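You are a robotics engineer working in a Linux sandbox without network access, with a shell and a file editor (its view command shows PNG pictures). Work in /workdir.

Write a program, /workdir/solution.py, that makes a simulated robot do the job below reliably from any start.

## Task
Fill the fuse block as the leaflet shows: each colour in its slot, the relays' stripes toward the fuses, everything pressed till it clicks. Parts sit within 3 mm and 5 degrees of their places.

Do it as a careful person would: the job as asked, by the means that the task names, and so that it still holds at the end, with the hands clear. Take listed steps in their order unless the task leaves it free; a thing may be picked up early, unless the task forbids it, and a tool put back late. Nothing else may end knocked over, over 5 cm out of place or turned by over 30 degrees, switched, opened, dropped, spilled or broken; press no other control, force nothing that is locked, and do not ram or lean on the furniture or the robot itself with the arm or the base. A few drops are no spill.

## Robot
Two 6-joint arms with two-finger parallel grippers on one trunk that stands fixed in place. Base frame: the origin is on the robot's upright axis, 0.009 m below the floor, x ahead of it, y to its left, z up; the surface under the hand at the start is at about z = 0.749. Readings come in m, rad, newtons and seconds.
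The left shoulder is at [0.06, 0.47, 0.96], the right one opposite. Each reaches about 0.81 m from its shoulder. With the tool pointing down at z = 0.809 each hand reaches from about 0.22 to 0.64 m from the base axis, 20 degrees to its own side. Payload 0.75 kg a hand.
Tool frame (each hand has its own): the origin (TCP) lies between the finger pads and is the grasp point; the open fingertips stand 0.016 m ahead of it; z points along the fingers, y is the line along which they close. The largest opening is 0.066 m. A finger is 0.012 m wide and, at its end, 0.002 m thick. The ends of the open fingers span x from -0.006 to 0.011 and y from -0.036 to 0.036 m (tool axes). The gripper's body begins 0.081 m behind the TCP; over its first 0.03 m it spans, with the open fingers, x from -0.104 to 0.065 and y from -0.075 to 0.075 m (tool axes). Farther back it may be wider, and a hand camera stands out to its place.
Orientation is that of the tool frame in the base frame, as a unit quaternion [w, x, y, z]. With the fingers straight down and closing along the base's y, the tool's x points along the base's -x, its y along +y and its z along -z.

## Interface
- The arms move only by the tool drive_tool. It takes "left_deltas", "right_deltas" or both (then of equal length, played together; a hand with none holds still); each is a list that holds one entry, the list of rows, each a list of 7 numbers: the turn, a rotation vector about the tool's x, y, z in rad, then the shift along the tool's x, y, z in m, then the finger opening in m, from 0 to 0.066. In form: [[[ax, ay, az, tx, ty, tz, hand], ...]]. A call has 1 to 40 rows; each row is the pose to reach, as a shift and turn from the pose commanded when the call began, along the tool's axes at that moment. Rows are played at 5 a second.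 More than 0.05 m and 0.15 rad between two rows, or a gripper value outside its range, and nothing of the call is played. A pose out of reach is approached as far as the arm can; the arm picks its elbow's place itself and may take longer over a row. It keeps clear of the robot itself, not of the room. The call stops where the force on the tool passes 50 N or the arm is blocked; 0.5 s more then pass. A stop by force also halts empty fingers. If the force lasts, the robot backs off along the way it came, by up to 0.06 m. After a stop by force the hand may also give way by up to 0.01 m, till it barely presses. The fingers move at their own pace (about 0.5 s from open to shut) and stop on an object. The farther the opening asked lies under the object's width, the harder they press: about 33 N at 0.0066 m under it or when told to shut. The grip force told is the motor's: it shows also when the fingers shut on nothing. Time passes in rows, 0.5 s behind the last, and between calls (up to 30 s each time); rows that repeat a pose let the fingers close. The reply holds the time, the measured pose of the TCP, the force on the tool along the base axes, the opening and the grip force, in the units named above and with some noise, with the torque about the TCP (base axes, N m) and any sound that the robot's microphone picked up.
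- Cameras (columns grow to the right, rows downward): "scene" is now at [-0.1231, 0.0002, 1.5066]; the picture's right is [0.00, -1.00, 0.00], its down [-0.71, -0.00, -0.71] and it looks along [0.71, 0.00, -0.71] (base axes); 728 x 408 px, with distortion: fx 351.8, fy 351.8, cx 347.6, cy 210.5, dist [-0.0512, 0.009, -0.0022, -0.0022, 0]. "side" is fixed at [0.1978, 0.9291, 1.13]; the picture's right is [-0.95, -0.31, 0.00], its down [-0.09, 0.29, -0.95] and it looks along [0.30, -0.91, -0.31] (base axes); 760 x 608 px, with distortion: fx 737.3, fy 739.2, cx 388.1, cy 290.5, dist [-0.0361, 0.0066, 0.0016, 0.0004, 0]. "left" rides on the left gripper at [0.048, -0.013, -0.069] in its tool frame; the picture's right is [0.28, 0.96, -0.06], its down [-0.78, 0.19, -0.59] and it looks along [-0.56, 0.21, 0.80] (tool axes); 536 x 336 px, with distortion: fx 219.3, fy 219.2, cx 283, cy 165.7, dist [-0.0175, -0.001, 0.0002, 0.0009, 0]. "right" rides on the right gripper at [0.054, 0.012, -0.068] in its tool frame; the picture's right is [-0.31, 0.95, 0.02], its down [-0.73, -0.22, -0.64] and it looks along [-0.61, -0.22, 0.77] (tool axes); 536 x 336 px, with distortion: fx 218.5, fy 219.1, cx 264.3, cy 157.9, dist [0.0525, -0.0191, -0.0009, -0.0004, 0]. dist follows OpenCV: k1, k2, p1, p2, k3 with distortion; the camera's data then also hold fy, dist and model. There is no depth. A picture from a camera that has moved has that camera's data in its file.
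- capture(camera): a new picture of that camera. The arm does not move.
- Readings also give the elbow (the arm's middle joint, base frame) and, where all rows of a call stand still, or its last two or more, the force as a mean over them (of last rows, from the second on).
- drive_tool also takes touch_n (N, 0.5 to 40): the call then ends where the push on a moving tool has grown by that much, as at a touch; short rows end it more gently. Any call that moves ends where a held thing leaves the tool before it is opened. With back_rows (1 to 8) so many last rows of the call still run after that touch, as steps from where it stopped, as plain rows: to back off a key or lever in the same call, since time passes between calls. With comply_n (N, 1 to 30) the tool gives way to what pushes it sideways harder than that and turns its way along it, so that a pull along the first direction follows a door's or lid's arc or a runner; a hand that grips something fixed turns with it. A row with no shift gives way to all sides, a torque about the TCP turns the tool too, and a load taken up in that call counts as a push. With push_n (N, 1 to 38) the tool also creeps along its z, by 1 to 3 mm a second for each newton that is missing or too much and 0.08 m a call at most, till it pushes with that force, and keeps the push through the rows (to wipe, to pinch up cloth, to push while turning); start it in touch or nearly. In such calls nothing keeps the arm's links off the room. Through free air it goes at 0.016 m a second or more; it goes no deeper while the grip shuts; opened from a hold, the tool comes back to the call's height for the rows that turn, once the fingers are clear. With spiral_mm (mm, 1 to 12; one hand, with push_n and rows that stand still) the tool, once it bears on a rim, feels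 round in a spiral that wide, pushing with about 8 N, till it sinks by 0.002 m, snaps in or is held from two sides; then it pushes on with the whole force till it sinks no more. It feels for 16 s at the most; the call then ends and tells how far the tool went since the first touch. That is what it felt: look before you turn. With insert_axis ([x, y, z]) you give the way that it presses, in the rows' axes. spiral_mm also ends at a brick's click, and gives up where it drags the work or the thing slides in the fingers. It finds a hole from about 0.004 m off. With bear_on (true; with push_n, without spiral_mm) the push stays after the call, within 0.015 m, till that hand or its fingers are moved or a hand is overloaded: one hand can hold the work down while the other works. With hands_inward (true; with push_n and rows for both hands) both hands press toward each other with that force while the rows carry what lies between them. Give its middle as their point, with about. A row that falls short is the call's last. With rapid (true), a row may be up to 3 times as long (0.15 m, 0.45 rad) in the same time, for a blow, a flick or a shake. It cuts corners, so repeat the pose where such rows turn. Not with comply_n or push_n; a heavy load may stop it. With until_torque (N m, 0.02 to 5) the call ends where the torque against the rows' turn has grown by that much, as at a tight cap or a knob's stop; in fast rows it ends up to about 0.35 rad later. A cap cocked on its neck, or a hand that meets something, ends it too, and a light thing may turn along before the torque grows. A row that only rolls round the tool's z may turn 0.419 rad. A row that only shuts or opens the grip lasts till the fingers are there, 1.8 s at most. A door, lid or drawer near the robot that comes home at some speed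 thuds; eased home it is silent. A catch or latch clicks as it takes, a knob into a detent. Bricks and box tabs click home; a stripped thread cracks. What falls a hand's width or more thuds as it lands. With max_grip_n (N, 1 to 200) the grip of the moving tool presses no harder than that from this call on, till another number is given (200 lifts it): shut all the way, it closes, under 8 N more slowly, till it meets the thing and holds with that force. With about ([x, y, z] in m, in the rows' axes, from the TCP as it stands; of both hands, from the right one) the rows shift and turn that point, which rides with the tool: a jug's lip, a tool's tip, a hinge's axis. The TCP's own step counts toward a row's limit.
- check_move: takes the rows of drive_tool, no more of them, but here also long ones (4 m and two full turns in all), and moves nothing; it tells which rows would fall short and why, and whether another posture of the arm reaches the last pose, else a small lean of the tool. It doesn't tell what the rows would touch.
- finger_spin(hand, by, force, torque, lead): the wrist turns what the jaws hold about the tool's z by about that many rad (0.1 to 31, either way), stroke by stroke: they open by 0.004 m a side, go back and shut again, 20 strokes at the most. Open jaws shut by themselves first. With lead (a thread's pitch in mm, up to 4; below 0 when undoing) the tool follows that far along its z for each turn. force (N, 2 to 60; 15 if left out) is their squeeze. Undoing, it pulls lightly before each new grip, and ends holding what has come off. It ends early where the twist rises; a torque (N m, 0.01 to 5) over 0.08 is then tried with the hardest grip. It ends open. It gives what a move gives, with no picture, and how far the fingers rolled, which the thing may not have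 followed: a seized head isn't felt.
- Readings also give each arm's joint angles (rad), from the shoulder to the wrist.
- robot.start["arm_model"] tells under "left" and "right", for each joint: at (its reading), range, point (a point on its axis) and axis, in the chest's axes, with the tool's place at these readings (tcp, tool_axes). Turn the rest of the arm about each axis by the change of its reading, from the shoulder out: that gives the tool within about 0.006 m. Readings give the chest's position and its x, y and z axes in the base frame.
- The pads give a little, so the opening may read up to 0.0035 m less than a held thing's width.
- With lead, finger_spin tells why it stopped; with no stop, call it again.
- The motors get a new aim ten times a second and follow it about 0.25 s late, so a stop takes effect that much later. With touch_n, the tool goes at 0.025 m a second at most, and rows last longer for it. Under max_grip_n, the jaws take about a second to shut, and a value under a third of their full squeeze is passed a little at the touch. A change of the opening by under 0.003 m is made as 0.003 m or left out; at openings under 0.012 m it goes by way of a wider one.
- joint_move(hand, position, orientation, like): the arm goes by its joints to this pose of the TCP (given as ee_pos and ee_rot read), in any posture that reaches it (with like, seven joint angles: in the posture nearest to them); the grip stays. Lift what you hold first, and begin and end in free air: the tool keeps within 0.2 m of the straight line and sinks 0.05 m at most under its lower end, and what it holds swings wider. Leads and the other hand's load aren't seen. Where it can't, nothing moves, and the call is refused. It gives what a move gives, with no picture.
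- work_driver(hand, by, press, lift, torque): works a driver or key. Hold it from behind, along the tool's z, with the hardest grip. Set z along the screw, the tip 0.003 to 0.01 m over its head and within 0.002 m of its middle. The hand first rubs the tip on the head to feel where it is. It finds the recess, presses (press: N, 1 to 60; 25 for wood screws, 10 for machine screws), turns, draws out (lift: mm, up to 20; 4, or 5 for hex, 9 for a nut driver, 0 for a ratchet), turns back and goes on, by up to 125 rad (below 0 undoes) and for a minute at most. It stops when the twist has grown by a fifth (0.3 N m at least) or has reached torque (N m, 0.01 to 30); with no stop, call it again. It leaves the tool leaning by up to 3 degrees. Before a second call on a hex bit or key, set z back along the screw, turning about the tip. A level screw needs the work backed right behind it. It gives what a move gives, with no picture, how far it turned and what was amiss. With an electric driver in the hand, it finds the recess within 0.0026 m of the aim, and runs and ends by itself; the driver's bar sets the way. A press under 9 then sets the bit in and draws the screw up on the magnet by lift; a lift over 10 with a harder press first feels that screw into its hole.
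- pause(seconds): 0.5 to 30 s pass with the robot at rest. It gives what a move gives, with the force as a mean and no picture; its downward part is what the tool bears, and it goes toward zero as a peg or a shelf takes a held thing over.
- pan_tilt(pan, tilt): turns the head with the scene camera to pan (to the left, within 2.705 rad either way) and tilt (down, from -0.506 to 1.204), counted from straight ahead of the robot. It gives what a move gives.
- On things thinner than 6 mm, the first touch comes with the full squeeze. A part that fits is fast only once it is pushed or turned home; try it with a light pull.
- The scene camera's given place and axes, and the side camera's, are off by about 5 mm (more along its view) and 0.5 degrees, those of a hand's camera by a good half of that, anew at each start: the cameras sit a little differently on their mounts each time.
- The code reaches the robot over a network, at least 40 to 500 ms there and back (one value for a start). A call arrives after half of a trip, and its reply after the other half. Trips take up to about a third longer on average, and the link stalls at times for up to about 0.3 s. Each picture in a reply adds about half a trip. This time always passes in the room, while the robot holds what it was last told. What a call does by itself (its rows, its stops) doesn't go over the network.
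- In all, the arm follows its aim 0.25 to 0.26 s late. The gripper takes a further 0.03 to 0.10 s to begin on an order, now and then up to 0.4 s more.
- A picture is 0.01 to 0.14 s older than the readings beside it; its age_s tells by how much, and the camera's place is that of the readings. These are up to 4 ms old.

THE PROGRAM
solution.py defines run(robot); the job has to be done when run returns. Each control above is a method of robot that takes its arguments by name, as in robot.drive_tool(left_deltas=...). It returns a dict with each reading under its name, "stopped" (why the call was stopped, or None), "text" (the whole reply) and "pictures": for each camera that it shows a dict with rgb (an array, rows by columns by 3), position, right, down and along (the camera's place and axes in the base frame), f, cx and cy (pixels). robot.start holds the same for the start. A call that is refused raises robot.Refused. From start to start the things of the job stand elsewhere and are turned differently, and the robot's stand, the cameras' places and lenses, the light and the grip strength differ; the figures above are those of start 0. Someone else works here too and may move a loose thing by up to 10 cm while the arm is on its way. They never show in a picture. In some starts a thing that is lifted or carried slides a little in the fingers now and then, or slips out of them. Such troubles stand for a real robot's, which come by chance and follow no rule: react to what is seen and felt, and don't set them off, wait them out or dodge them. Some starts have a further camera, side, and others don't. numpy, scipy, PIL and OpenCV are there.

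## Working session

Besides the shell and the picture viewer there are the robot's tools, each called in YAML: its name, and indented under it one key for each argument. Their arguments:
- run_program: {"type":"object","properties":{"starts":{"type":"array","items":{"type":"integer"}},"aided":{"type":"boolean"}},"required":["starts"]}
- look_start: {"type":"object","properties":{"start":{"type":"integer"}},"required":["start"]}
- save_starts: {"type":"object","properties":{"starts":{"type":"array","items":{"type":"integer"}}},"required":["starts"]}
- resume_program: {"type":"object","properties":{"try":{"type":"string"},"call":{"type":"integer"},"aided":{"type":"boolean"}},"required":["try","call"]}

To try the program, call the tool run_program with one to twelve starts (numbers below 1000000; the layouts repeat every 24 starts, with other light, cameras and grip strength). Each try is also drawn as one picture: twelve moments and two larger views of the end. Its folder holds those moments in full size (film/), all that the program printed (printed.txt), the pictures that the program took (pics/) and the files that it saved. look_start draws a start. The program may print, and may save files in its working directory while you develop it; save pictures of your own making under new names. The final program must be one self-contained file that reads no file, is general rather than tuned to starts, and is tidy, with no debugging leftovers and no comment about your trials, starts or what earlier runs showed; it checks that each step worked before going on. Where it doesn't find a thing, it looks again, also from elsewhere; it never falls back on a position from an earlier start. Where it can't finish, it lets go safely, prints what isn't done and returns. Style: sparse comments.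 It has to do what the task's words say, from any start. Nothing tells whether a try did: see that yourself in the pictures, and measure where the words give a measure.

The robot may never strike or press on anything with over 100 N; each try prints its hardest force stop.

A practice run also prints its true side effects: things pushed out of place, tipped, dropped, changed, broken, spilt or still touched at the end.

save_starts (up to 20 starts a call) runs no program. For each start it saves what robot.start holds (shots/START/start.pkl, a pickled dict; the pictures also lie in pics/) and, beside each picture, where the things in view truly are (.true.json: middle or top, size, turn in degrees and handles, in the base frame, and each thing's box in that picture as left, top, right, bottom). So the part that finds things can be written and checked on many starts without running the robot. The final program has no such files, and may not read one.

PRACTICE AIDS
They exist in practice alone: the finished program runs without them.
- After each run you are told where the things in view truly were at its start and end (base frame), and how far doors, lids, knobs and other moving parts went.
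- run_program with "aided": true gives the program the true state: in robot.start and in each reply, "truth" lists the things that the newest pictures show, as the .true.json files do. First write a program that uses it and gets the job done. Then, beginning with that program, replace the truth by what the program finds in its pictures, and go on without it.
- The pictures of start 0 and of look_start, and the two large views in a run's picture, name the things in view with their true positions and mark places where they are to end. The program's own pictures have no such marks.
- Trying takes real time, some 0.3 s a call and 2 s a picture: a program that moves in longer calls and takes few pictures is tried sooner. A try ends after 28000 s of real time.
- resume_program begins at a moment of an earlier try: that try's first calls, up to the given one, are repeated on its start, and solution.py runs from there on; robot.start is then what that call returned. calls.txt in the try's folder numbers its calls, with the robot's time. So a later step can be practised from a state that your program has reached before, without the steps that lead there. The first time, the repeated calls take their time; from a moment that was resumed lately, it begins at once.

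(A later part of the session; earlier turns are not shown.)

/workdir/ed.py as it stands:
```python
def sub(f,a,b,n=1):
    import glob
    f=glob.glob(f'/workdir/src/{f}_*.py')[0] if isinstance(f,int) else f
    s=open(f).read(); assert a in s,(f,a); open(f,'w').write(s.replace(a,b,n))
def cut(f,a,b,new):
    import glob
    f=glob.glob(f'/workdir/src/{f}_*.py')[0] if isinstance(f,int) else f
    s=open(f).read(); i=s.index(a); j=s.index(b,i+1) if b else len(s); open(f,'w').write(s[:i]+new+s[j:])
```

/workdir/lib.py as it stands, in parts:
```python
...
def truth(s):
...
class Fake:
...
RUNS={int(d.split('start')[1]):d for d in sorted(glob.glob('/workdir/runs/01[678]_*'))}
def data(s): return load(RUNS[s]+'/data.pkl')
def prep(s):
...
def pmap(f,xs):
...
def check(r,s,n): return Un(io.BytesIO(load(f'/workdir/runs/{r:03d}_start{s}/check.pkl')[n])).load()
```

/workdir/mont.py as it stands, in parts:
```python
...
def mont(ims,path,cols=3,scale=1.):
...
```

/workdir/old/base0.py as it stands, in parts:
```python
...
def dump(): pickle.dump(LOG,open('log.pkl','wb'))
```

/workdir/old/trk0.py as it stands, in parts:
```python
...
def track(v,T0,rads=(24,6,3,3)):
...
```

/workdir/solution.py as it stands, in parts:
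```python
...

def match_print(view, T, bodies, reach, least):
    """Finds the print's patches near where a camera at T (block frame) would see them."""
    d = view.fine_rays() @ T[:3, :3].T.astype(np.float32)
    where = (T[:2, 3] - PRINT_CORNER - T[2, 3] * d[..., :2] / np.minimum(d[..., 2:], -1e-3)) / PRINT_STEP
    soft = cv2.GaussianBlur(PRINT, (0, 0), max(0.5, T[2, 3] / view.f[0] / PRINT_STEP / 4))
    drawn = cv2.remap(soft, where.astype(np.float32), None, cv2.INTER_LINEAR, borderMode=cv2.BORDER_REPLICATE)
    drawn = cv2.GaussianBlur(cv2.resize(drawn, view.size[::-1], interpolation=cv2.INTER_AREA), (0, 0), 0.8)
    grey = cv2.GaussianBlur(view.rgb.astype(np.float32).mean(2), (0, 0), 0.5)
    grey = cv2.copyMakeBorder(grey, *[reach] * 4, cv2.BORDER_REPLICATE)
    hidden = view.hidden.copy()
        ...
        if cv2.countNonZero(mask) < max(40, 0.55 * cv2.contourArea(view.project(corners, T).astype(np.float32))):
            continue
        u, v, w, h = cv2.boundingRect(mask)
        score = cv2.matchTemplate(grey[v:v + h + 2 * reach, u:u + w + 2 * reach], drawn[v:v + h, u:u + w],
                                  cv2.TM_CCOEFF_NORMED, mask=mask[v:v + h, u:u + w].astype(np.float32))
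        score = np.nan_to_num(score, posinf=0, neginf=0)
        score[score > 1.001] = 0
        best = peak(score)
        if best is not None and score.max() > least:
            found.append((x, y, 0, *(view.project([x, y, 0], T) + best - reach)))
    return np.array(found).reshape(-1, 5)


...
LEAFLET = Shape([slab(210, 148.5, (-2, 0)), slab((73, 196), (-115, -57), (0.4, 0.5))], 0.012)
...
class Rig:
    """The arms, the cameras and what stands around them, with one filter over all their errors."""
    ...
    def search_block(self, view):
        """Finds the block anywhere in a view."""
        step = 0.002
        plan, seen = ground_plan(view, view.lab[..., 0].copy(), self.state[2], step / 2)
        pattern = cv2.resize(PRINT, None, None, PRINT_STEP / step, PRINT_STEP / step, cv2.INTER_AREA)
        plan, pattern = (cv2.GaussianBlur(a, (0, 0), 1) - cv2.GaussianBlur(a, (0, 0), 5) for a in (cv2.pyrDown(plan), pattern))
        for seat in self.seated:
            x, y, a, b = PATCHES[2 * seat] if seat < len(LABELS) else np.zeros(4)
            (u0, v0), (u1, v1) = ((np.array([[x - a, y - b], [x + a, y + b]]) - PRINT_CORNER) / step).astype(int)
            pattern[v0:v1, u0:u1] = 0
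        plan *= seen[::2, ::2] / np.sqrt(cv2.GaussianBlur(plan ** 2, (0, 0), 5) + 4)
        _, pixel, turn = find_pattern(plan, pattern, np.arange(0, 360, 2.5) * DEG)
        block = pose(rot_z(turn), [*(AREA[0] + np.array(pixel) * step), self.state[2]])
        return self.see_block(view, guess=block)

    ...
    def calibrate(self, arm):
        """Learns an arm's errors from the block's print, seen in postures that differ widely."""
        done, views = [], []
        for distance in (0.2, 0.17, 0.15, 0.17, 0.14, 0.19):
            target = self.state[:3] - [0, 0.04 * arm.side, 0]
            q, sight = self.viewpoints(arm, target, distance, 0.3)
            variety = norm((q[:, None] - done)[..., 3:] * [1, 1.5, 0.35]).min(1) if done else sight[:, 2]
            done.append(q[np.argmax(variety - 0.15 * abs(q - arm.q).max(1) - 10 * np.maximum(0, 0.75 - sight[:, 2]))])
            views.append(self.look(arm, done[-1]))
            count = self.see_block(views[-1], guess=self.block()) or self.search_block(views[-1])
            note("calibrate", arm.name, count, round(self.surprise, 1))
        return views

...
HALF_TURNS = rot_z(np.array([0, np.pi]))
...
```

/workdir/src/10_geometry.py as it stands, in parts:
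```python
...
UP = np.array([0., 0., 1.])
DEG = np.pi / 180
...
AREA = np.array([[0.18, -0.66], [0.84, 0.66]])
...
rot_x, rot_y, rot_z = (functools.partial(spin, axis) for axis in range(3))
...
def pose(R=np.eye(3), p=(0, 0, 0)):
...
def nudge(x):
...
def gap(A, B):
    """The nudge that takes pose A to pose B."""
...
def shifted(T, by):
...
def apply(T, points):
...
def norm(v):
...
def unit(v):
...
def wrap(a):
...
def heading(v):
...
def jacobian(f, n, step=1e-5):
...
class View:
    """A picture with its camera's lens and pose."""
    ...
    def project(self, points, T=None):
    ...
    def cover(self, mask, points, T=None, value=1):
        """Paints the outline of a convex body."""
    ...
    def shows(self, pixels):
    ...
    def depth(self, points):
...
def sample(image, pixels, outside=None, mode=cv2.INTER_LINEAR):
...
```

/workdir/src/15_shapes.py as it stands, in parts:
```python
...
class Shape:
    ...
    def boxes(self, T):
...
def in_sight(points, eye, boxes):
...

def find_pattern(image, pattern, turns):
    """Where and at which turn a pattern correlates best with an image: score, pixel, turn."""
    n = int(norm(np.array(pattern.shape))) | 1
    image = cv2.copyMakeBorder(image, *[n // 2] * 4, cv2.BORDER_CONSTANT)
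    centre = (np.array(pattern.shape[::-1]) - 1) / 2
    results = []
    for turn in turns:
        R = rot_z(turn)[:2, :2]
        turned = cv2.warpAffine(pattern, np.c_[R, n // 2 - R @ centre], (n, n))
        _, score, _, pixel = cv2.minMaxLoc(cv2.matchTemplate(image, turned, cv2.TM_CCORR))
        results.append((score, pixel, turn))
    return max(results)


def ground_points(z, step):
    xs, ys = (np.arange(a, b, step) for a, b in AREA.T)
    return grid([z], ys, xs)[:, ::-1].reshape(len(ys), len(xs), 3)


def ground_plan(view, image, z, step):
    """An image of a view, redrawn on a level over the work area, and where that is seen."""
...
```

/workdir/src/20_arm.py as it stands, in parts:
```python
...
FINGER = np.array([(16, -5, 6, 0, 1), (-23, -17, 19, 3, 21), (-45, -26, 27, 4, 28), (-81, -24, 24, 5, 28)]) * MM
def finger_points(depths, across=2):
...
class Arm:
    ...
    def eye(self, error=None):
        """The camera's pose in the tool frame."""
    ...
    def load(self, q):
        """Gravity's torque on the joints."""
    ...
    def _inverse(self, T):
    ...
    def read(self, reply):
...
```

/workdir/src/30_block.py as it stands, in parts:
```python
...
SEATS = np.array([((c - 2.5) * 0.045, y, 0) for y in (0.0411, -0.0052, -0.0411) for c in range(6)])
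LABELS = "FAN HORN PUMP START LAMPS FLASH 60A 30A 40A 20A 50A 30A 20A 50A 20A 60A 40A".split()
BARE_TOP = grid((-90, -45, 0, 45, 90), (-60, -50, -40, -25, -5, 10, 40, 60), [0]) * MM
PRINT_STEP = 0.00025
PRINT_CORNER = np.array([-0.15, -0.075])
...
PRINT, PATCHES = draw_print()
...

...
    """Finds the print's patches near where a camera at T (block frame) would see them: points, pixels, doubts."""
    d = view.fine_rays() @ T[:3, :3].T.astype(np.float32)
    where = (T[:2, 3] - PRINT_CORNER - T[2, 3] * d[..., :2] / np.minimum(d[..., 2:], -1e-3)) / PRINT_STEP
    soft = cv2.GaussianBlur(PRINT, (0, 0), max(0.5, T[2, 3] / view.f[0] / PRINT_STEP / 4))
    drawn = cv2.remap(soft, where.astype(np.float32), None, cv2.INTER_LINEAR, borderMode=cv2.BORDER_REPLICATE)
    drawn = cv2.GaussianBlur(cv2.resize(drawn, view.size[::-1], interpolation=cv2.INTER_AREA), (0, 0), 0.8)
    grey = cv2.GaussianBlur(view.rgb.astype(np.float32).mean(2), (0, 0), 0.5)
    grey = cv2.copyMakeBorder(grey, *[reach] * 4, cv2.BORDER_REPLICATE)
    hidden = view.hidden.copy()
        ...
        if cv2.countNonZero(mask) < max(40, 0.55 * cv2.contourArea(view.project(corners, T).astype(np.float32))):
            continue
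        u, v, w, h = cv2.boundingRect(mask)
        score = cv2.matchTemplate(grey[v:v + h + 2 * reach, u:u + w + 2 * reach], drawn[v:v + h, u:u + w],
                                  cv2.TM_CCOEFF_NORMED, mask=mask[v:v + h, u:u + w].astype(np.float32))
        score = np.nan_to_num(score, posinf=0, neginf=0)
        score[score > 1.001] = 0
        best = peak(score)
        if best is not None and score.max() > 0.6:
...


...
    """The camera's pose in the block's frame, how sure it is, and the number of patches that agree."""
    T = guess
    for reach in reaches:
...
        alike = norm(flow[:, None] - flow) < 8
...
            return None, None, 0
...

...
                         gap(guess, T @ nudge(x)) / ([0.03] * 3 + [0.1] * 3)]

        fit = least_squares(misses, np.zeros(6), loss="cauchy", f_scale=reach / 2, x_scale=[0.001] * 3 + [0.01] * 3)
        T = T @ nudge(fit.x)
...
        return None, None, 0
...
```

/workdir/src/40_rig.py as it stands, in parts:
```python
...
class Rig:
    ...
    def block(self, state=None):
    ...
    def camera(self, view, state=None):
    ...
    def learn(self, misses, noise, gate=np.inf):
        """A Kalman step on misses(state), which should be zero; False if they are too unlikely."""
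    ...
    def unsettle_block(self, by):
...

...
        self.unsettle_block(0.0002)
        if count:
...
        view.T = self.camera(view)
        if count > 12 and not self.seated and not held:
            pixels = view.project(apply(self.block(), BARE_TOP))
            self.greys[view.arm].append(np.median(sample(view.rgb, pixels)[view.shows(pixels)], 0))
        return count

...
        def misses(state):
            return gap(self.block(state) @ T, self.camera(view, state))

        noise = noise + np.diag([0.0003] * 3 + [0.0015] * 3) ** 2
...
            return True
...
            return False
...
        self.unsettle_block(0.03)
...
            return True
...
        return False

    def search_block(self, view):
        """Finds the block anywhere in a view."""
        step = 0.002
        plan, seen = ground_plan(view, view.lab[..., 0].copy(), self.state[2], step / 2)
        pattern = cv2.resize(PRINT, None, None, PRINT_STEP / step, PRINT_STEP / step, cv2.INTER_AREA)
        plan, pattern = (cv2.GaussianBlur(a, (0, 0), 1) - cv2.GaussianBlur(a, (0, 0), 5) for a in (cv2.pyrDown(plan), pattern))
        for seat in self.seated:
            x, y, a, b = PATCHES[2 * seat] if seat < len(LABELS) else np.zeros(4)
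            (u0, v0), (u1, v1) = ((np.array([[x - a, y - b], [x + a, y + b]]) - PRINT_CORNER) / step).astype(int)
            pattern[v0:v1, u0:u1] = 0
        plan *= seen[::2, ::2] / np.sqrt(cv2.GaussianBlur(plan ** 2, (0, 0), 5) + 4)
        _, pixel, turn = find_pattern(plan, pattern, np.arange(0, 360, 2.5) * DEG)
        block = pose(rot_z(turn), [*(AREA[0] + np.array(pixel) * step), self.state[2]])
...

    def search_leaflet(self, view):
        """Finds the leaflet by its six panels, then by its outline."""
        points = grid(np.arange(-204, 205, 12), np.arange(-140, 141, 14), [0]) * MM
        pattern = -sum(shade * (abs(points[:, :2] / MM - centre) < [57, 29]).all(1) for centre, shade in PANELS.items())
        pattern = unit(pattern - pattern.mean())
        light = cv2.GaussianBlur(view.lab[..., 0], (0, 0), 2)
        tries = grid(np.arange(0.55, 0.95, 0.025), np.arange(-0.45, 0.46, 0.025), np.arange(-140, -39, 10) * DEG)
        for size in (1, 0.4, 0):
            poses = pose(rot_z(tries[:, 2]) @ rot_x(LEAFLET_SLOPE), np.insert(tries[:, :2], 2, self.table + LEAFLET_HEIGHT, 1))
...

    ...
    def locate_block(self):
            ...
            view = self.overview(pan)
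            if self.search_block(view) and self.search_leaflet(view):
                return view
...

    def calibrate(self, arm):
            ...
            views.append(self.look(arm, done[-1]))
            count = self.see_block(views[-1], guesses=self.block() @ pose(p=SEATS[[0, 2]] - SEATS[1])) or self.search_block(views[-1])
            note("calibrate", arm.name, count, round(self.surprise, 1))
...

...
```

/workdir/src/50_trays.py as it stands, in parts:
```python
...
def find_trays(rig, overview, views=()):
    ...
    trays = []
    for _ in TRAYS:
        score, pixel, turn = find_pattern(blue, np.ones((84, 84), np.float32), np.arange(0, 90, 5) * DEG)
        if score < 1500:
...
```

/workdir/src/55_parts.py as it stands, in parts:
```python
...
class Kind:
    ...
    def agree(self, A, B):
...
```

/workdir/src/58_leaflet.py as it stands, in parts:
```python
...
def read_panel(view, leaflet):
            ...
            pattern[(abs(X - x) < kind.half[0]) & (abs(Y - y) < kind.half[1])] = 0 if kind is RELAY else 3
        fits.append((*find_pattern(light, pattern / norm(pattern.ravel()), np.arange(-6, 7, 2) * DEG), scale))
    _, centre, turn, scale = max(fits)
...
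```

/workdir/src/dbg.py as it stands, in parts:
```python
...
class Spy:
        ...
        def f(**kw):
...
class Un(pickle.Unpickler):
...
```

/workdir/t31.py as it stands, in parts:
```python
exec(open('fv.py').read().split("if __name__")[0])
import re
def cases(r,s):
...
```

```bash
cd /workdir && cat > e5.py <<'E'
from ed import *
sub(30,'def match_print(view, T, bodies, reach, least):','def match_print(view, T, bodies, reach):')
sub(30,'score.max() > least:','score.max() > 0.6:')
sub(30,'found.append((x, y, 0, *(view.project([x, y, 0], T) + best - reach)))\n    return np.array(found).reshape(-1, 5)',
 'found.append((x, y, 0, *(view.project([x, y, 0], T) + best - reach), np.interp(score.max(), [0.6, 0.8], [0.6, 0.25])))\n    return np.split(np.array(found).reshape(-1, 6), [3, 5], 1)')
sub(30,"would see them.\"\"\"","would see them: points, pixels, doubts.\"\"\"")
cut(30,'def track_block',None,'''def track_block(view, guess, bodies, reaches):
    """The camera's pose in the block's frame, how sure it is, and the number of patches that agree."""
    T = guess
    for reach in reaches:
        points, pixels, doubts = match_print(view, T, bodies, reach)
        flow = pixels - view.project(points, T)
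        alike = norm(flow[:, None] - flow) < 8
        if alike.sum(1).max(initial=0) < 3:
            return None, None, 0
        weights = alike[(alike @ doubts ** -1).argmax(), :, None] / doubts

        def misses(x):
            return np.r_[((view.project(points, T @ nudge(x)) - pixels) * weights).ravel(),
                         gap(guess, T @ nudge(x)) / ([0.03] * 3 + [0.1] * 3)]

        fit = least_squares(misses, np.zeros(6), loss="cauchy", f_scale=reach / 2, x_scale=[0.001] * 3 + [0.01] * 3)
        T = T @ nudge(fit.x)
    good = norm(view.project(points, T) - pixels) < 0.7
    if good.sum() < 3:
        return None, None, 0
    J = jacobian(lambda x: (view.project(points, T @ nudge(x)) * weights)[good].ravel(), 6)[1]
    return T, np.linalg.inv(J.T @ J + np.eye(6)), good.sum()
''')
cut(40,'    def see_block','    def search_block','''    def see_block(self, view, held=(), guesses=()):
        """Measures the block's print in a view, where it is thought to be or at the guesses; returns the patches found."""
        seated = [apply(T, kind.shape.solids[0]) for kind, T in self.seated.values()]
        blocks, reaches = [self.block()] * 2 + list(guesses), [(6, 3)] + [(20, 5, 3)] * (1 + len(guesses))
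        bodies = [seated + [apply(inv(block), body) for body in held] for block in blocks]
        tracks = [track_block(view, inv(block) @ view.T, *rest) for block, *rest in zip(blocks, bodies, reaches)]
        (T, noise, count), block = max(zip(tracks, blocks), key=lambda track: track[0][2])
        self.unsettle_block(0.0002)
        if count:
            count *= self.learn_block(view, T, noise, block if count >= 7 and len(guesses) else None)
        elif not len(guesses):
            points, pixels, _ = match_print(view, inv(block) @ view.T, bodies[0], 5)
            if len(points) > 1:
                count = len(points) * self.learn(
                    lambda state: (view.project(apply(self.block(state), points), self.camera(view, state)) - pixels).ravel(),
                    0.4 * np.eye(pixels.size), 3 * pixels.size)
        view.T = self.camera(view)
        if count > 12 and not self.seated and not held:
            pixels = view.project(apply(self.block(), BARE_TOP))
            self.greys[view.arm].append(np.median(sample(view.rgb, pixels)[view.shows(pixels)], 0))
        return count

    def learn_block(self, view, T, noise, elsewhere):
        """Takes in a camera's pose in the block's frame; the block may have moved only if a new place is given."""
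        def misses(state):
            return gap(self.block(state) @ T, self.camera(view, state))

        noise = noise + np.diag([0.0003] * 3 + [0.0015] * 3) ** 2
        if self.learn(misses, noise, 35):
            return True
        if elsewhere is None:
            return False
        before = self.state.copy(), self.doubt.copy()
        self.state[[0, 1, 3]] = *elsewhere[:2, 3], heading(elsewhere[:3, 0])
        self.unsettle_block(0.03)
        if self.learn(misses, noise, 60):
            return True
        self.state[:], self.doubt = before
        return False

''')
sub(40,'return self.see_block(view, guess=block)','''guesses = (block @ pose(HALF_TURNS[:, None], SEATS[[1, 0, 2]] - SEATS[1])).reshape(-1, 4, 4)
        return self.see_block(view, guesses=guesses[guesses[:, :3, 0] @ self.block()[:3, 0] > (0.5 if self.trays else -2)])''')
sub(40,"self.see_block(views[-1], guess=self.block()) or","self.see_block(views[-1], guesses=self.block() @ pose(p=SEATS[[0, 2]] - SEATS[1])) or")
E
python3 e5.py; cat > t32.py <<'E'
exec(open('t31.py').read().split("if __name__")[0].replace('.read().split("','.read().split("if __name__")[0])#')) if 0 else None
src=open('t31.py').read(); exec(src[:src.rindex("if __name__")])
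def one(s):
    out=[]; t0=time.time()
    for i,c,rig,v,held in cases(20,s):
        rig.unsettle_block(.001); n=rig.see_block(v,held); out.append(f'{c}>{n}'+(f'({rig.surprise:.0f})' if rig.surprise>12 else ''))
    print(s,round(time.time()-t0),*out)
pmap(one,[0,1,2,5])
E
python3 t32.py; ls runs/020_start6/pics; cat runs/020_start6/pics/*scene.json | head -c 900
```

```text
1 10 25>25 26>27 23>24 20>20 16>17 17>17 0>18(19) 7>8(18) 9>9(17) 9>9 7>7 10>10 12>12 4>4 4>4 9>9 12>12 8>9 7>7 8>8 10>10 16>16 13>14 13>13 13>13
0 11 15>15 13>13 10>12 11>12 5>6 0>2 16>16 13>14 5>5 5>5 7>7(14) 5>5 6>6(12) 9>9 6>6 5>6 6>6 9>9 10>10 5>5 6>6 6>6 5>6 9>9 7>8 6>8 5>6 7>7 8>9 6>10 5>8 10>10 8>10
2 14 19>19 20>20 19>19 19>19 19>19 21>21 5>5 0>3 9>9 7>8 17>18 16>16 15>15 10>11 9>9 8>8 11>11 10>9 6>7 8>8 5>6 6>8 5>5 7>7 3>5 4>5 0>4 0>2 0>2 0>2 5>7 0>4 5>7 5>6 4>7 3>6 3>3 0>5 0>5 0>5 0>5 0>3 3>4 4>5
5 20 24>24 28>28 7>7 5>5 8>8 4>4 4>5 5>6 7>7 3>4 3>4 3>4 7>7 3>4 3>4 3>4 6>7 3>4 4>5 4>5 8>8 4>4 4>4 4>4 7>7 4>5 4>5 4>4 7>7 5>5 6>6 5>5 5>6 6>7 4>4 5>5(27) 8>8 7>8 4>4 6>7 5>8 3>5 4>5 5>7 5>7 5>7 4>5 6>6 6>7(13) 5>7 4>5 6>9 5>7 6>8 3>6 5>7 5>7 5>8 10>11 9>10 7>8 7>7 7>7 9>10
000_left.json
000_left.png
000_right.json
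000_right.png
000_scene.json
000_scene.png
000_side.json
000_side.png
008_scene.json
008_scene.png
011_left.json
011_left.png
014_left.json
014_left.png
{"position": [-0.1362, 0.0184, 1.4915], "right": [0.2513, -0.9679, 0.0], "down": [-0.8015, -0.2081, -0.5607], "along": [0.5427, 0.1409, -0.8281], "f": 285.7, "cx": 370.5, "cy": 212.8, "fy": 286.9, "dist": [-0.0969, 0.038, 0.0021, 0.0001, 0], "model": "radial", "age_s": 0.134}{"position": [-0.1294, 0.0001, 1.4971], "right": [0.0016, -1.0, 0.0], "down": [-0.7844, -0.0012, -0.6202], "along": [0.6202, 0.001, -0.7844], "f": 285.7, "cx": 370.5, "cy": 212.8, "fy": 286.9, "dist": [-0.0969, 0.038, 0.0021, 0.0001, 0], "model": "radial", "age_s": 0.111}
```

```bash
cd /workdir && cat runs/020_start6/calls.txt; for f in runs/020_start{6,2,0,4}/pics/0[0-9][0-9]_scene.json; do echo $f $(python3 -c "
import json,math;d=json.load(open('$f'));print(d['right'],round(math.asin(-d['along'][2]),3),d['age_s'])"); done; python3 - <<'E'
exec(open('/workdir/lib.py').read())
mont([cv2.imread(f)[...,::-1] for f in sorted(glob.glob('runs/020_start6/pics/*_scene.png'))+sorted(glob.glob('runs/020_start6/pics/01*_left.png'))],'v/a.png',2)
E
```

```text
1 2.6 s drive_tool
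2 3.7 s joint_move
3 6.4 s drive_tool
4 7.5 s joint_move
5 9.1 s pan_tilt
6 10.6 s pause
7 11.0 s capture
8 18.2 s drive_tool
9 18.6 s capture
10 24.2 s drive_tool
11 24.6 s capture
runs/020_start6/pics/000_scene.json [0.2513, -0.9679, 0.0] 0.976 0.134
runs/020_start6/pics/008_scene.json [0.0016, -1.0, 0.0] 0.902 0.111
runs/020_start2/pics/000_scene.json [0.0664, -0.9978, 0.0] 0.795 0.04
runs/020_start2/pics/008_scene.json [-0.0012, -1.0, 0.0] 0.9 0.048
runs/020_start2/pics/098_scene.json [-0.0012, -1.0, 0.0] 0.9 0.028
runs/020_start0/pics/000_scene.json [0.001, -1.0, 0.0] 0.785 0.104
runs/020_start0/pics/008_scene.json [0.0012, -1.0, 0.0] 0.902 0.097
runs/020_start4/pics/000_scene.json [-0.1911, -0.9816, 0.0] 1.001 0.091
runs/020_start4/pics/008_scene.json [-0.0018, -1.0, 0.0] 0.9 0.101
runs/020_start4/pics/092_scene.json [-0.0018, -1.0, 0.0] 0.9 0.11
```

View /workdir/v/a.png

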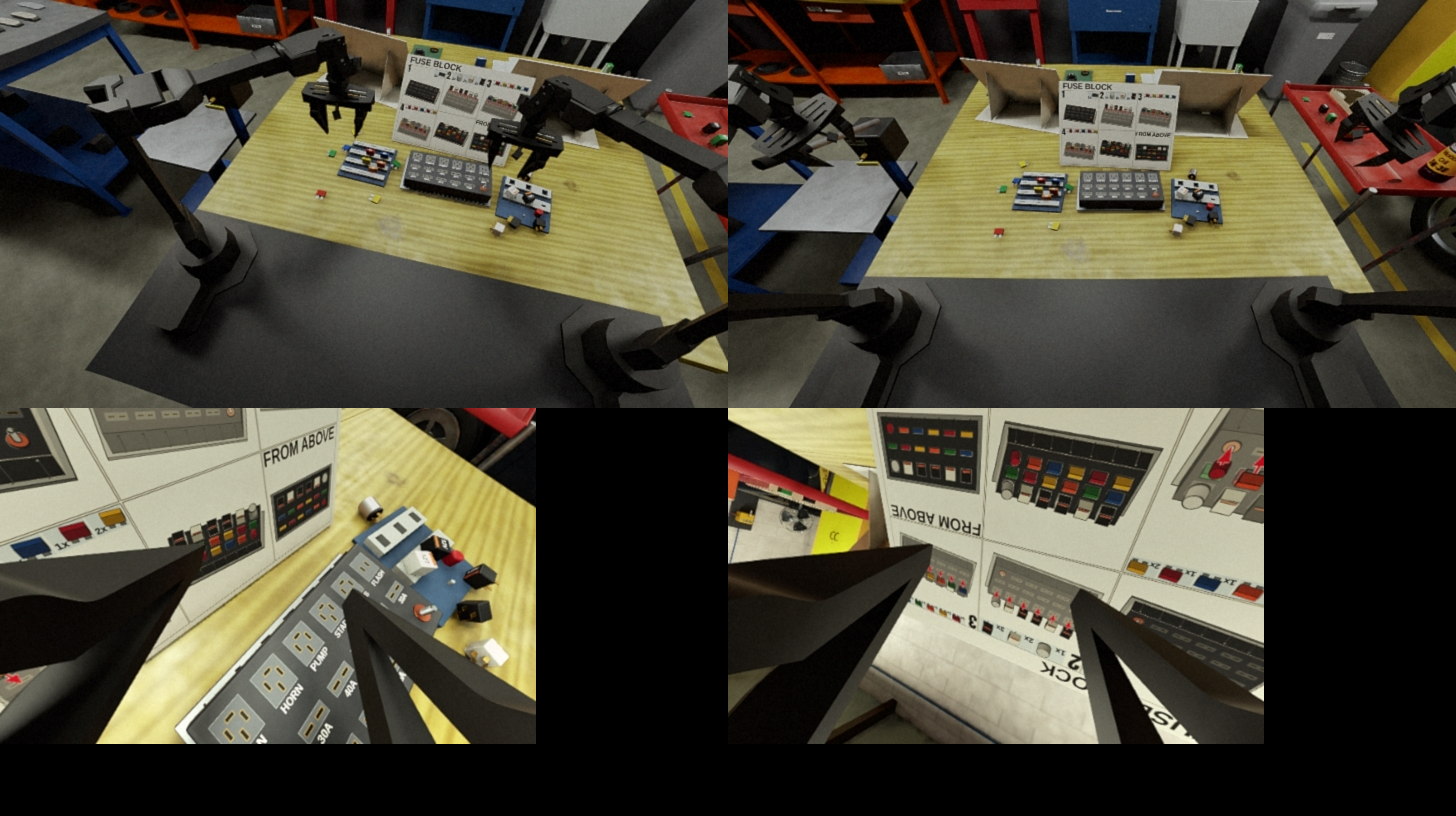

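```bash
cd /workdir && cat > e6.py <<'E'
from ed import *
sub(40,'''        pattern = cv2.resize(PRINT''','''        seen &= in_sight(ground_points(self.state[2], step / 2) * 2 - view.T[:3, 3], view.T[:3, 3], LEAFLET.boxes(shifted(self.leaflet, UP * 0.02)))
        pattern = cv2.resize(PRINT''')
E
cat > t33.py <<'E'
exec(open('lib.py').read())
note=lambda *a:0
def pic(f):
    d=json.load(open(f[:-3]+'json')); d['rgb']=cv2.imread(f)[...,::-1]; v=View(d); v.arm=v.q=None; return v
def one(f):
    s=int(f.split('start')[1].split('/')[0]) if 'runs' in f else int(f.split('/')[1]); rig=Rig(Fake(s)); v=pic(f); t0=time.time()
    ok=rig.search_leaflet(v); n=ok and rig.search_block(v); t=[t for t in truth(s) if t['name']=='fuse block']
    return f"{s}:f{v.f[0]:.0f} {'' if ok else 'NOLEAF'} n{n} "+(f"e{norm(rig.state[:2]-POS[s%24][:2])*1e3:.0f} a{wrap(rig.state[3]-POS[s%24][3])/DEG:.0f} s{rig.surprise:.0f}" if n else 'FAIL')
if not os.path.exists('cache/pos.pkl'): pickle.dump({s%24:data(s)['rig'].state[:4] for s in RUNS},open('cache/pos.pkl','wb'))
POS=pickle.load(open('cache/pos.pkl','rb'))
F=[sorted(glob.glob(d+'/pics/*_scene.png'))[1] for d in RUNS.values()]+sorted(glob.glob('runs/020*/pics/008_scene.png'))
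print(*pmap(one,F),sep='; ')
print(*pmap(one,sorted(glob.glob('shots/*/pics/*scene.png'))),sep='; ')
E
python3 t33.py
```

```text
11:f374  n22 e3 a0 s1; 5:f323  n20 e1 a-0 s1; 0:f352  n25 e5 a-0 s1; 1:f284  n18 e2 a-0 s2; 12:f348  n24 e7 a0 s3; 13:f387  n31 e62 a1 s4; 2:f293  n18 e23 a-1 s1; 3:f311  n21 e4 a-0 s2; 34:f319  n19 e3 a-0 s5; 4:f309  n19 e12 a-1 s4; 6:f286  n10 e75 a1 s6; 7:f287  n17 e13 a0 s1; 8:f311  n17 e7 a0 s4; 9:f356  n22 e9 a0 s1; 14:f265  n16 e9 a1 s3; 15:f365  n23 e7 a0 s0; 16:f308  n19 e6 a0 s0; 17:f294  n17 e8 a-0 s2; 18:f337  n22 e4 a-0 s0; 19:f371  n23 e6 a-1 s2; 20:f341  n22 e8 a0 s1; 21:f310  n22 e4 a-0 s5; 22:f327  n20 e6 a-1 s2; 23:f355  n20 e5 a-0 s5; 0:f352  n23 e6 a-0 s3; 1:f284  n17 e6 a-0 s5; 2:f293  n18 e23 a-1 s2; 3:f311  n20 e2 a-0 s2; 4:f309  n20 e7 a-1 s2; 5:f323  n20 e2 a-0 s1; 6:f286  n0 FAIL; 7:f287  n17 e13 a0 s1
0:f352 NOLEAF nFalse FAIL; 1:f284 NOLEAF nFalse FAIL; 11:f374  n14 e4 a0 s2; 12:f348 NOLEAF nFalse FAIL; 13:f387  n20 e59 a1 s6; 14:f265 NOLEAF nFalse FAIL; 15:f365 NOLEAF nFalse FAIL; 16:f308  n17 e5 a0 s1; 17:f294 NOLEAF nFalse FAIL; 18:f337 NOLEAF nFalse FAIL; 19:f371 NOLEAF nFalse FAIL; 2:f293 NOLEAF nFalse FAIL; 20:f341  n20 e10 a0 s3; 21:f310 NOLEAF nFalse FAIL; 22:f327 NOLEAF nFalse FAIL; 23:f355 NOLEAF nFalse FAIL; 24:f328  n18 e8 a0 s3; 25:f337 NOLEAF nFalse FAIL; 3:f311 NOLEAF nFalse FAIL; 34:f319 NOLEAF nFalse FAIL; 4:f309 NOLEAF nFalse FAIL; 5:f323 NOLEAF nFalse FAIL; 6:f286  n18 e14 a0 s5; 7:f287 NOLEAF nFalse FAIL; 8:f311 NOLEAF nFalse FAIL; 9:f356 NOLEAF nFalse FAIL
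```

```bash
cd /workdir && cat > e6.py <<'E'
from ed import *
cut(15,'def find_pattern','def ground_points','''def find_pattern(image, pattern, turns, count=1):
    """Where and at which turn a pattern correlates best with an image: a list of score, pixel, turn."""
    n = int(norm(np.array(pattern.shape))) | 1
    image = cv2.copyMakeBorder(image, *[n // 2] * 4, cv2.BORDER_CONSTANT)
    centre = (np.array(pattern.shape[::-1]) - 1) / 2
    best, best_turn = -np.inf, 0
    for turn in turns:
        R = rot_z(turn)[:2, :2]
        score = cv2.matchTemplate(image, cv2.warpAffine(pattern, np.c_[R, n // 2 - R @ centre], (n, n)), cv2.TM_CCORR)
        best, best_turn = np.maximum(best, score), np.where(score > best, turn, best_turn)
    peaks = np.argwhere(best == ndimage.maximum_filter(best, 11))
    peaks = peaks[np.argsort(-best[tuple(peaks.T)])[:count]].tolist()
    return [(best[v, u], (u, v), best_turn[v, u]) for v, u in peaks]


''')
sub(50,'np.arange(0, 90, 5) * DEG)','np.arange(0, 90, 5) * DEG)[0]')
sub(58,'np.arange(-6, 7, 2) * DEG), scale','np.arange(-6, 7, 2) * DEG)[0], scale')
cut(40,'    def search_block','    def search_leaflet','''    def search_block(self, view):
        """Finds the block in a view: anywhere at first, later within a hand's length of where it was."""
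        step, known = 0.002, bool(self.trays)
        plan, seen = ground_plan(view, view.rgb.min(2).astype(np.float32), self.state[2], step / 2)
        plan, points = np.log(cv2.pyrDown(plan) + 20), ground_points(self.state[2], step / 2)[::2, ::2]
        seen = seen[::2, ::2] & in_sight(points, view.T[:3, 3], LEAFLET.boxes(self.leaflet))
        seen &= norm(points - self.state[:3]) < (0.3 if known else 9)
        pattern = cv2.resize(PRINT, None, None, PRINT_STEP / step, PRINT_STEP / step, cv2.INTER_AREA)
        plan, pattern = (cv2.GaussianBlur(a, (0, 0), 1) - cv2.GaussianBlur(a, (0, 0), 4) for a in (plan, pattern))
        for x, y, a, b in PATCHES[[2 * seat for seat in self.seated if seat < len(LABELS)]]:
            (u0, v0), (u1, v1) = ((np.array([[x - a, y - b], [x + a, y + b]]) - PRINT_CORNER) / step).astype(int)
            pattern[v0:v1, u0:u1] = 0
        plan *= seen / np.sqrt(cv2.GaussianBlur(plan ** 2, (0, 0), 5) + 0.002)
        turns = self.state[3] + np.arange(-40, 41, 2) * DEG if known else np.arange(0, 360, 2.5) * DEG
        return self.see_block(view, guesses=[pose(rot_z(turn), [*(AREA[0] + np.array(pixel) * step), self.state[2]])
                                             for _, pixel, turn in find_pattern(plan, pattern, turns, 10)])

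''')
sub(40,'if self.search_block(view) and self.search_leaflet(view):','if self.search_leaflet(view) and self.search_block(view):')
E
python3 e6.py; sed -i '$d' t33.py; time python3 t33.py
cat > t34.py <<'E'
exec(open('lib.py').read())
note=lambda *a:0
def pic(f):
    d=json.load(open(f[:-3]+'json')); d['rgb']=cv2.imread(f)[...,::-1]; v=View(d); v.arm=v.q=None; return v
def one(s):
    d=f'runs/020_start{s}'; C=load(d+'/check.pkl'); keys=sorted(C); out=[]
    caps=[int(l.split()[0]) for l in open(d+'/calls.txt') if 'capture' in l]; F=sorted([f for f in glob.glob(d+'/pics/*.png') if '/000_' not in f],key=lambda f:int(f.split('/')[-1].split('_')[0]))
    assert len(caps)==len(F),(len(caps),len(F)); rs=np.random.RandomState(0); last={}
    for n,f in zip(caps,F):
        if n<keys[0]: continue
        k=max(x for x in keys if x<n); rig=Un(io.BytesIO(C[k])).load().rig; v=pic(f); sc='scene' in f
        if len(rig.seated)<6 or last.get(sc)==len(rig.seated): continue
        if not sc:
            v.arm=arm=rig.arms['right' in f]; v.q=arm._inverse(v.given@inv(arm.mount))
            for side,i in itertools.product((1,-1),range(3)): v.cover(v.hidden,(finger_points(FINGER[i:i+2,0])+[0,.033,0])*[1,side,1],arm.eye())
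        v.T=rig.camera(v); P=apply(rig.block(),SEATS); vis=np.mean(v.shows(v.project(P))&(v.depth(P)>.02))
        if vis<.6 or unit(v.T[:3,3]-rig.state[:3])[2]<.6: continue
        last[sc]=len(rig.seated); t=rig.state[:4].copy(); rig.state[[0,1,3]]+=rs.uniform(-1,1,3)*[.07,.07,.3]; c=rig.search_block(v)
        out.append(f"{'S' if sc else 'h%.1f'%vis}/{len(rig.seated)}:n{c}e{norm(rig.state[:2]-t[:2])*1e3:.0f}")
    print(s,*out)
pmap(one,[0,1,2,4,5])
E
time python3 t34.py
```

```text
11:f374  n22 e3 a0 s1; 5:f323  n20 e1 a-0 s1; 0:f352  n26 e7 a-0 s3; 1:f284  n18 e2 a-0 s2; 12:f348  n23 e6 a0 s3; 13:f387  n29 e54 a0 s4; 2:f293  n18 e23 a-1 s1; 3:f311  n20 e4 a-0 s2; 34:f319  n18 e6 a-0 s4; 4:f309  n20 e2 a-1 s4; 6:f286  n15 e9 a-0 s2; 7:f287  n17 e12 a0 s1; 8:f311  n17 e7 a0 s4; 9:f356  n22 e9 a0 s1; 14:f265  n17 e9 a1 s3; 15:f365  n23 e7 a0 s0; 16:f308  n19 e6 a0 s0; 17:f294  n17 e8 a-0 s2; 18:f337  n22 e4 a-0 s0; 19:f371  n23 e6 a-1 s2; 20:f341  n22 e8 a0 s1; 21:f310  n21 e6 a-0 s4; 22:f327  n17 e43 a-1 s3; 23:f355  n20 e5 a-0 s4; 0:f352  n24 e7 a-0 s3; 1:f284  n17 e5 a-0 s5; 2:f293  n18 e23 a-1 s2; 3:f311  n20 e2 a-0 s2; 4:f309  n19 e7 a-1 s1; 5:f323  n20 e2 a-0 s1; 6:f286  n17 e17 a0 s7; 7:f287  n17 e12 a0 s1
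real	1m37.129s
user	2m5.760s
sys	0m58.666s
multiprocessing.pool.RemoteTraceback: 
"""
Traceback (most recent call last):
  File "/workdir/t34.py", line 11, in one
    k=max(x for x in keys if x<n); rig=Un(io.BytesIO(C[k])).load().rig; v=pic(f); sc='scene' in f
ValueError: max() iterable argument is empty
"""

The above exception was the direct cause of the following exception:

Traceback (most recent call last):
  File "/workdir/t34.py", line 21, in <module>
    pmap(one,[0,1,2,4,5])
    ~~~~^^^^^^^^^^^^^^^^^
  File "<string>", line 26, in pmap
ValueError: max() iterable argument is empty

real	0m1.580s
user	0m1.181s
sys	0m0.414s
```

```bash
cd /workdir && sed -i 's/if n<keys\[0\]/if n<=keys[0]/' t34.py && time python3 t34.py
```

```text
1 h0.7/6:n0e31 h0.6/7:n0e12 h0.6/9:n0e56 h0.8/10:n11e0 h0.9/11:n20e1 S/11:n0e89
0 h0.7/6:n11e45 h0.8/8:n9e1 h0.7/9:n0e56 h0.7/10:n0e44 h0.7/11:n0e60 h0.8/12:n0e89 h0.7/13:n0e65 S/13:n0e42 h0.8/14:n9e2 h0.8/15:n8e1 h0.8/16:n0e51 S/16:n0e68
2 h0.6/7:n0e31 h0.6/8:n0e12 h0.6/9:n0e56 h0.6/10:n0e44 h0.6/11:n0e60 h0.8/14:n7e1 h0.7/15:n0e65 h0.8/16:n0e42
4 h0.7/6:n0e31 h0.7/7:n7e0 h0.6/9:n0e56 h0.7/10:n0e44 h0.9/11:n19e0 h0.8/12:n0e89
5 h0.7/6:n9e2 h0.6/7:n0e12 h0.8/9:n7e1
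real	0m42.:00s
user	1m16.513s
sys	0m4.972s
```

```bash
cd /workdir && python3 - <<'E'
exec(open('/workdir/lib.py').read())
ims=[]
for s in sorted(RUNS):
    D,rig=prep(s); a,b=(ground_plan(v,v.rgb,rig.table+.01,.004)[0].transpose(1,0,2)[::-1,::-1].astype(int) for v in (D['scene'],D['scene2']))
    d=np.ascontiguousarray(np.clip(128+(b-a),0,255).astype(np.uint8)); cv2.putText(d,str(s),(2,14),0,.5,(255,255,255),1); ims.append(d)
mont(ims,'v/a.png',4)
E
```

```text
(no output)
```

View /workdir/v/a.png

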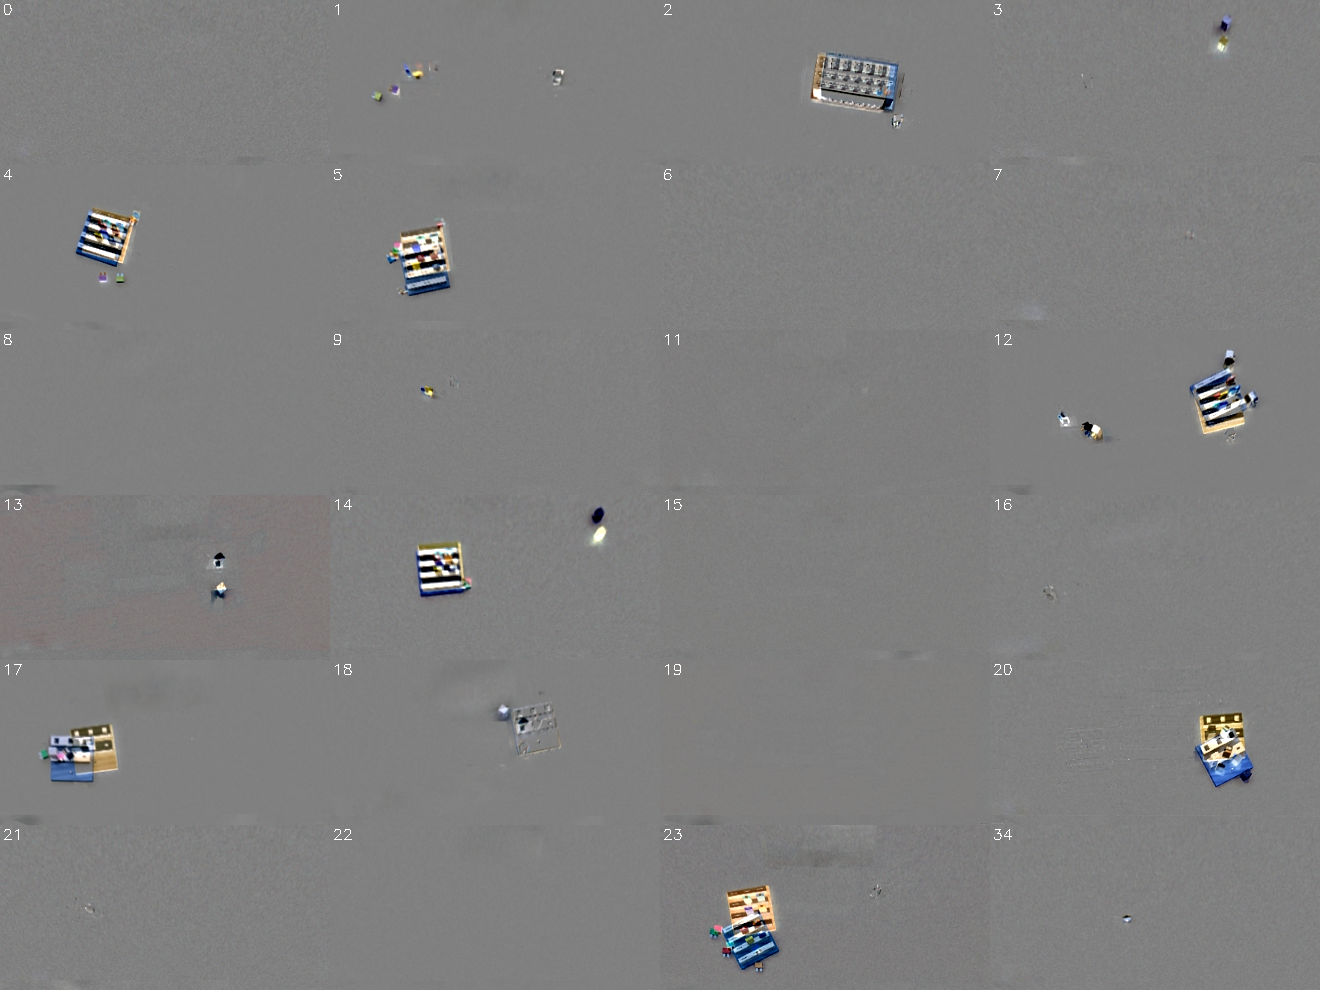

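```bash
cd /workdir && python3 - <<'E'
exec(open('/workdir/lib.py').read())
def pic(f):
    d=json.load(open(f[:-3]+'json')); d['rgb']=cv2.imread(f)[...,::-1]; v=View(d); return v
ims=[]
for d in [f'runs/020_start{s}' for s in (0,1,2,3,4,5,7)]+[RUNS[13],RUNS[2]]:
    F=sorted(glob.glob(d+'/pics/*_scene.png'),key=lambda f:int(f.split('/')[-1].split('_')[0]))[:4]
    P=[ground_plan(v,v.rgb,.755,.004)[0].transpose(1,0,2)[::-1,::-1].astype(int) for v in map(pic,F)]
    for i in range(3):
        x=np.ascontiguousarray(np.clip(128+(P[i+1]-P[i] if i+1<len(P) else 0*P[0]),0,255).astype(np.uint8)); cv2.putText(x,d[-11:]+' '+(F[i+1].split('/')[-1][:4] if i+1<len(P) else ''),(2,14),0,.5,(255,255,255),1); ims.append(x)
mont(ims,'v/a.png',3)
E
grep -n "pan_tilt" runs/01[678]_start13/calls.txt; ls runs/01[678]_start13/pics/*scene.png; cat runs/01[678]_start23/printed.txt | cut -c1-200 | head -20
```

```text
5:5 9.0 s pan_tilt
168:168 267.5 s pan_tilt
runs/017_start13/pics/000_scene.png
runs/017_start13/pics/008_scene.png
runs/017_start13/pics/202_scene.png
```

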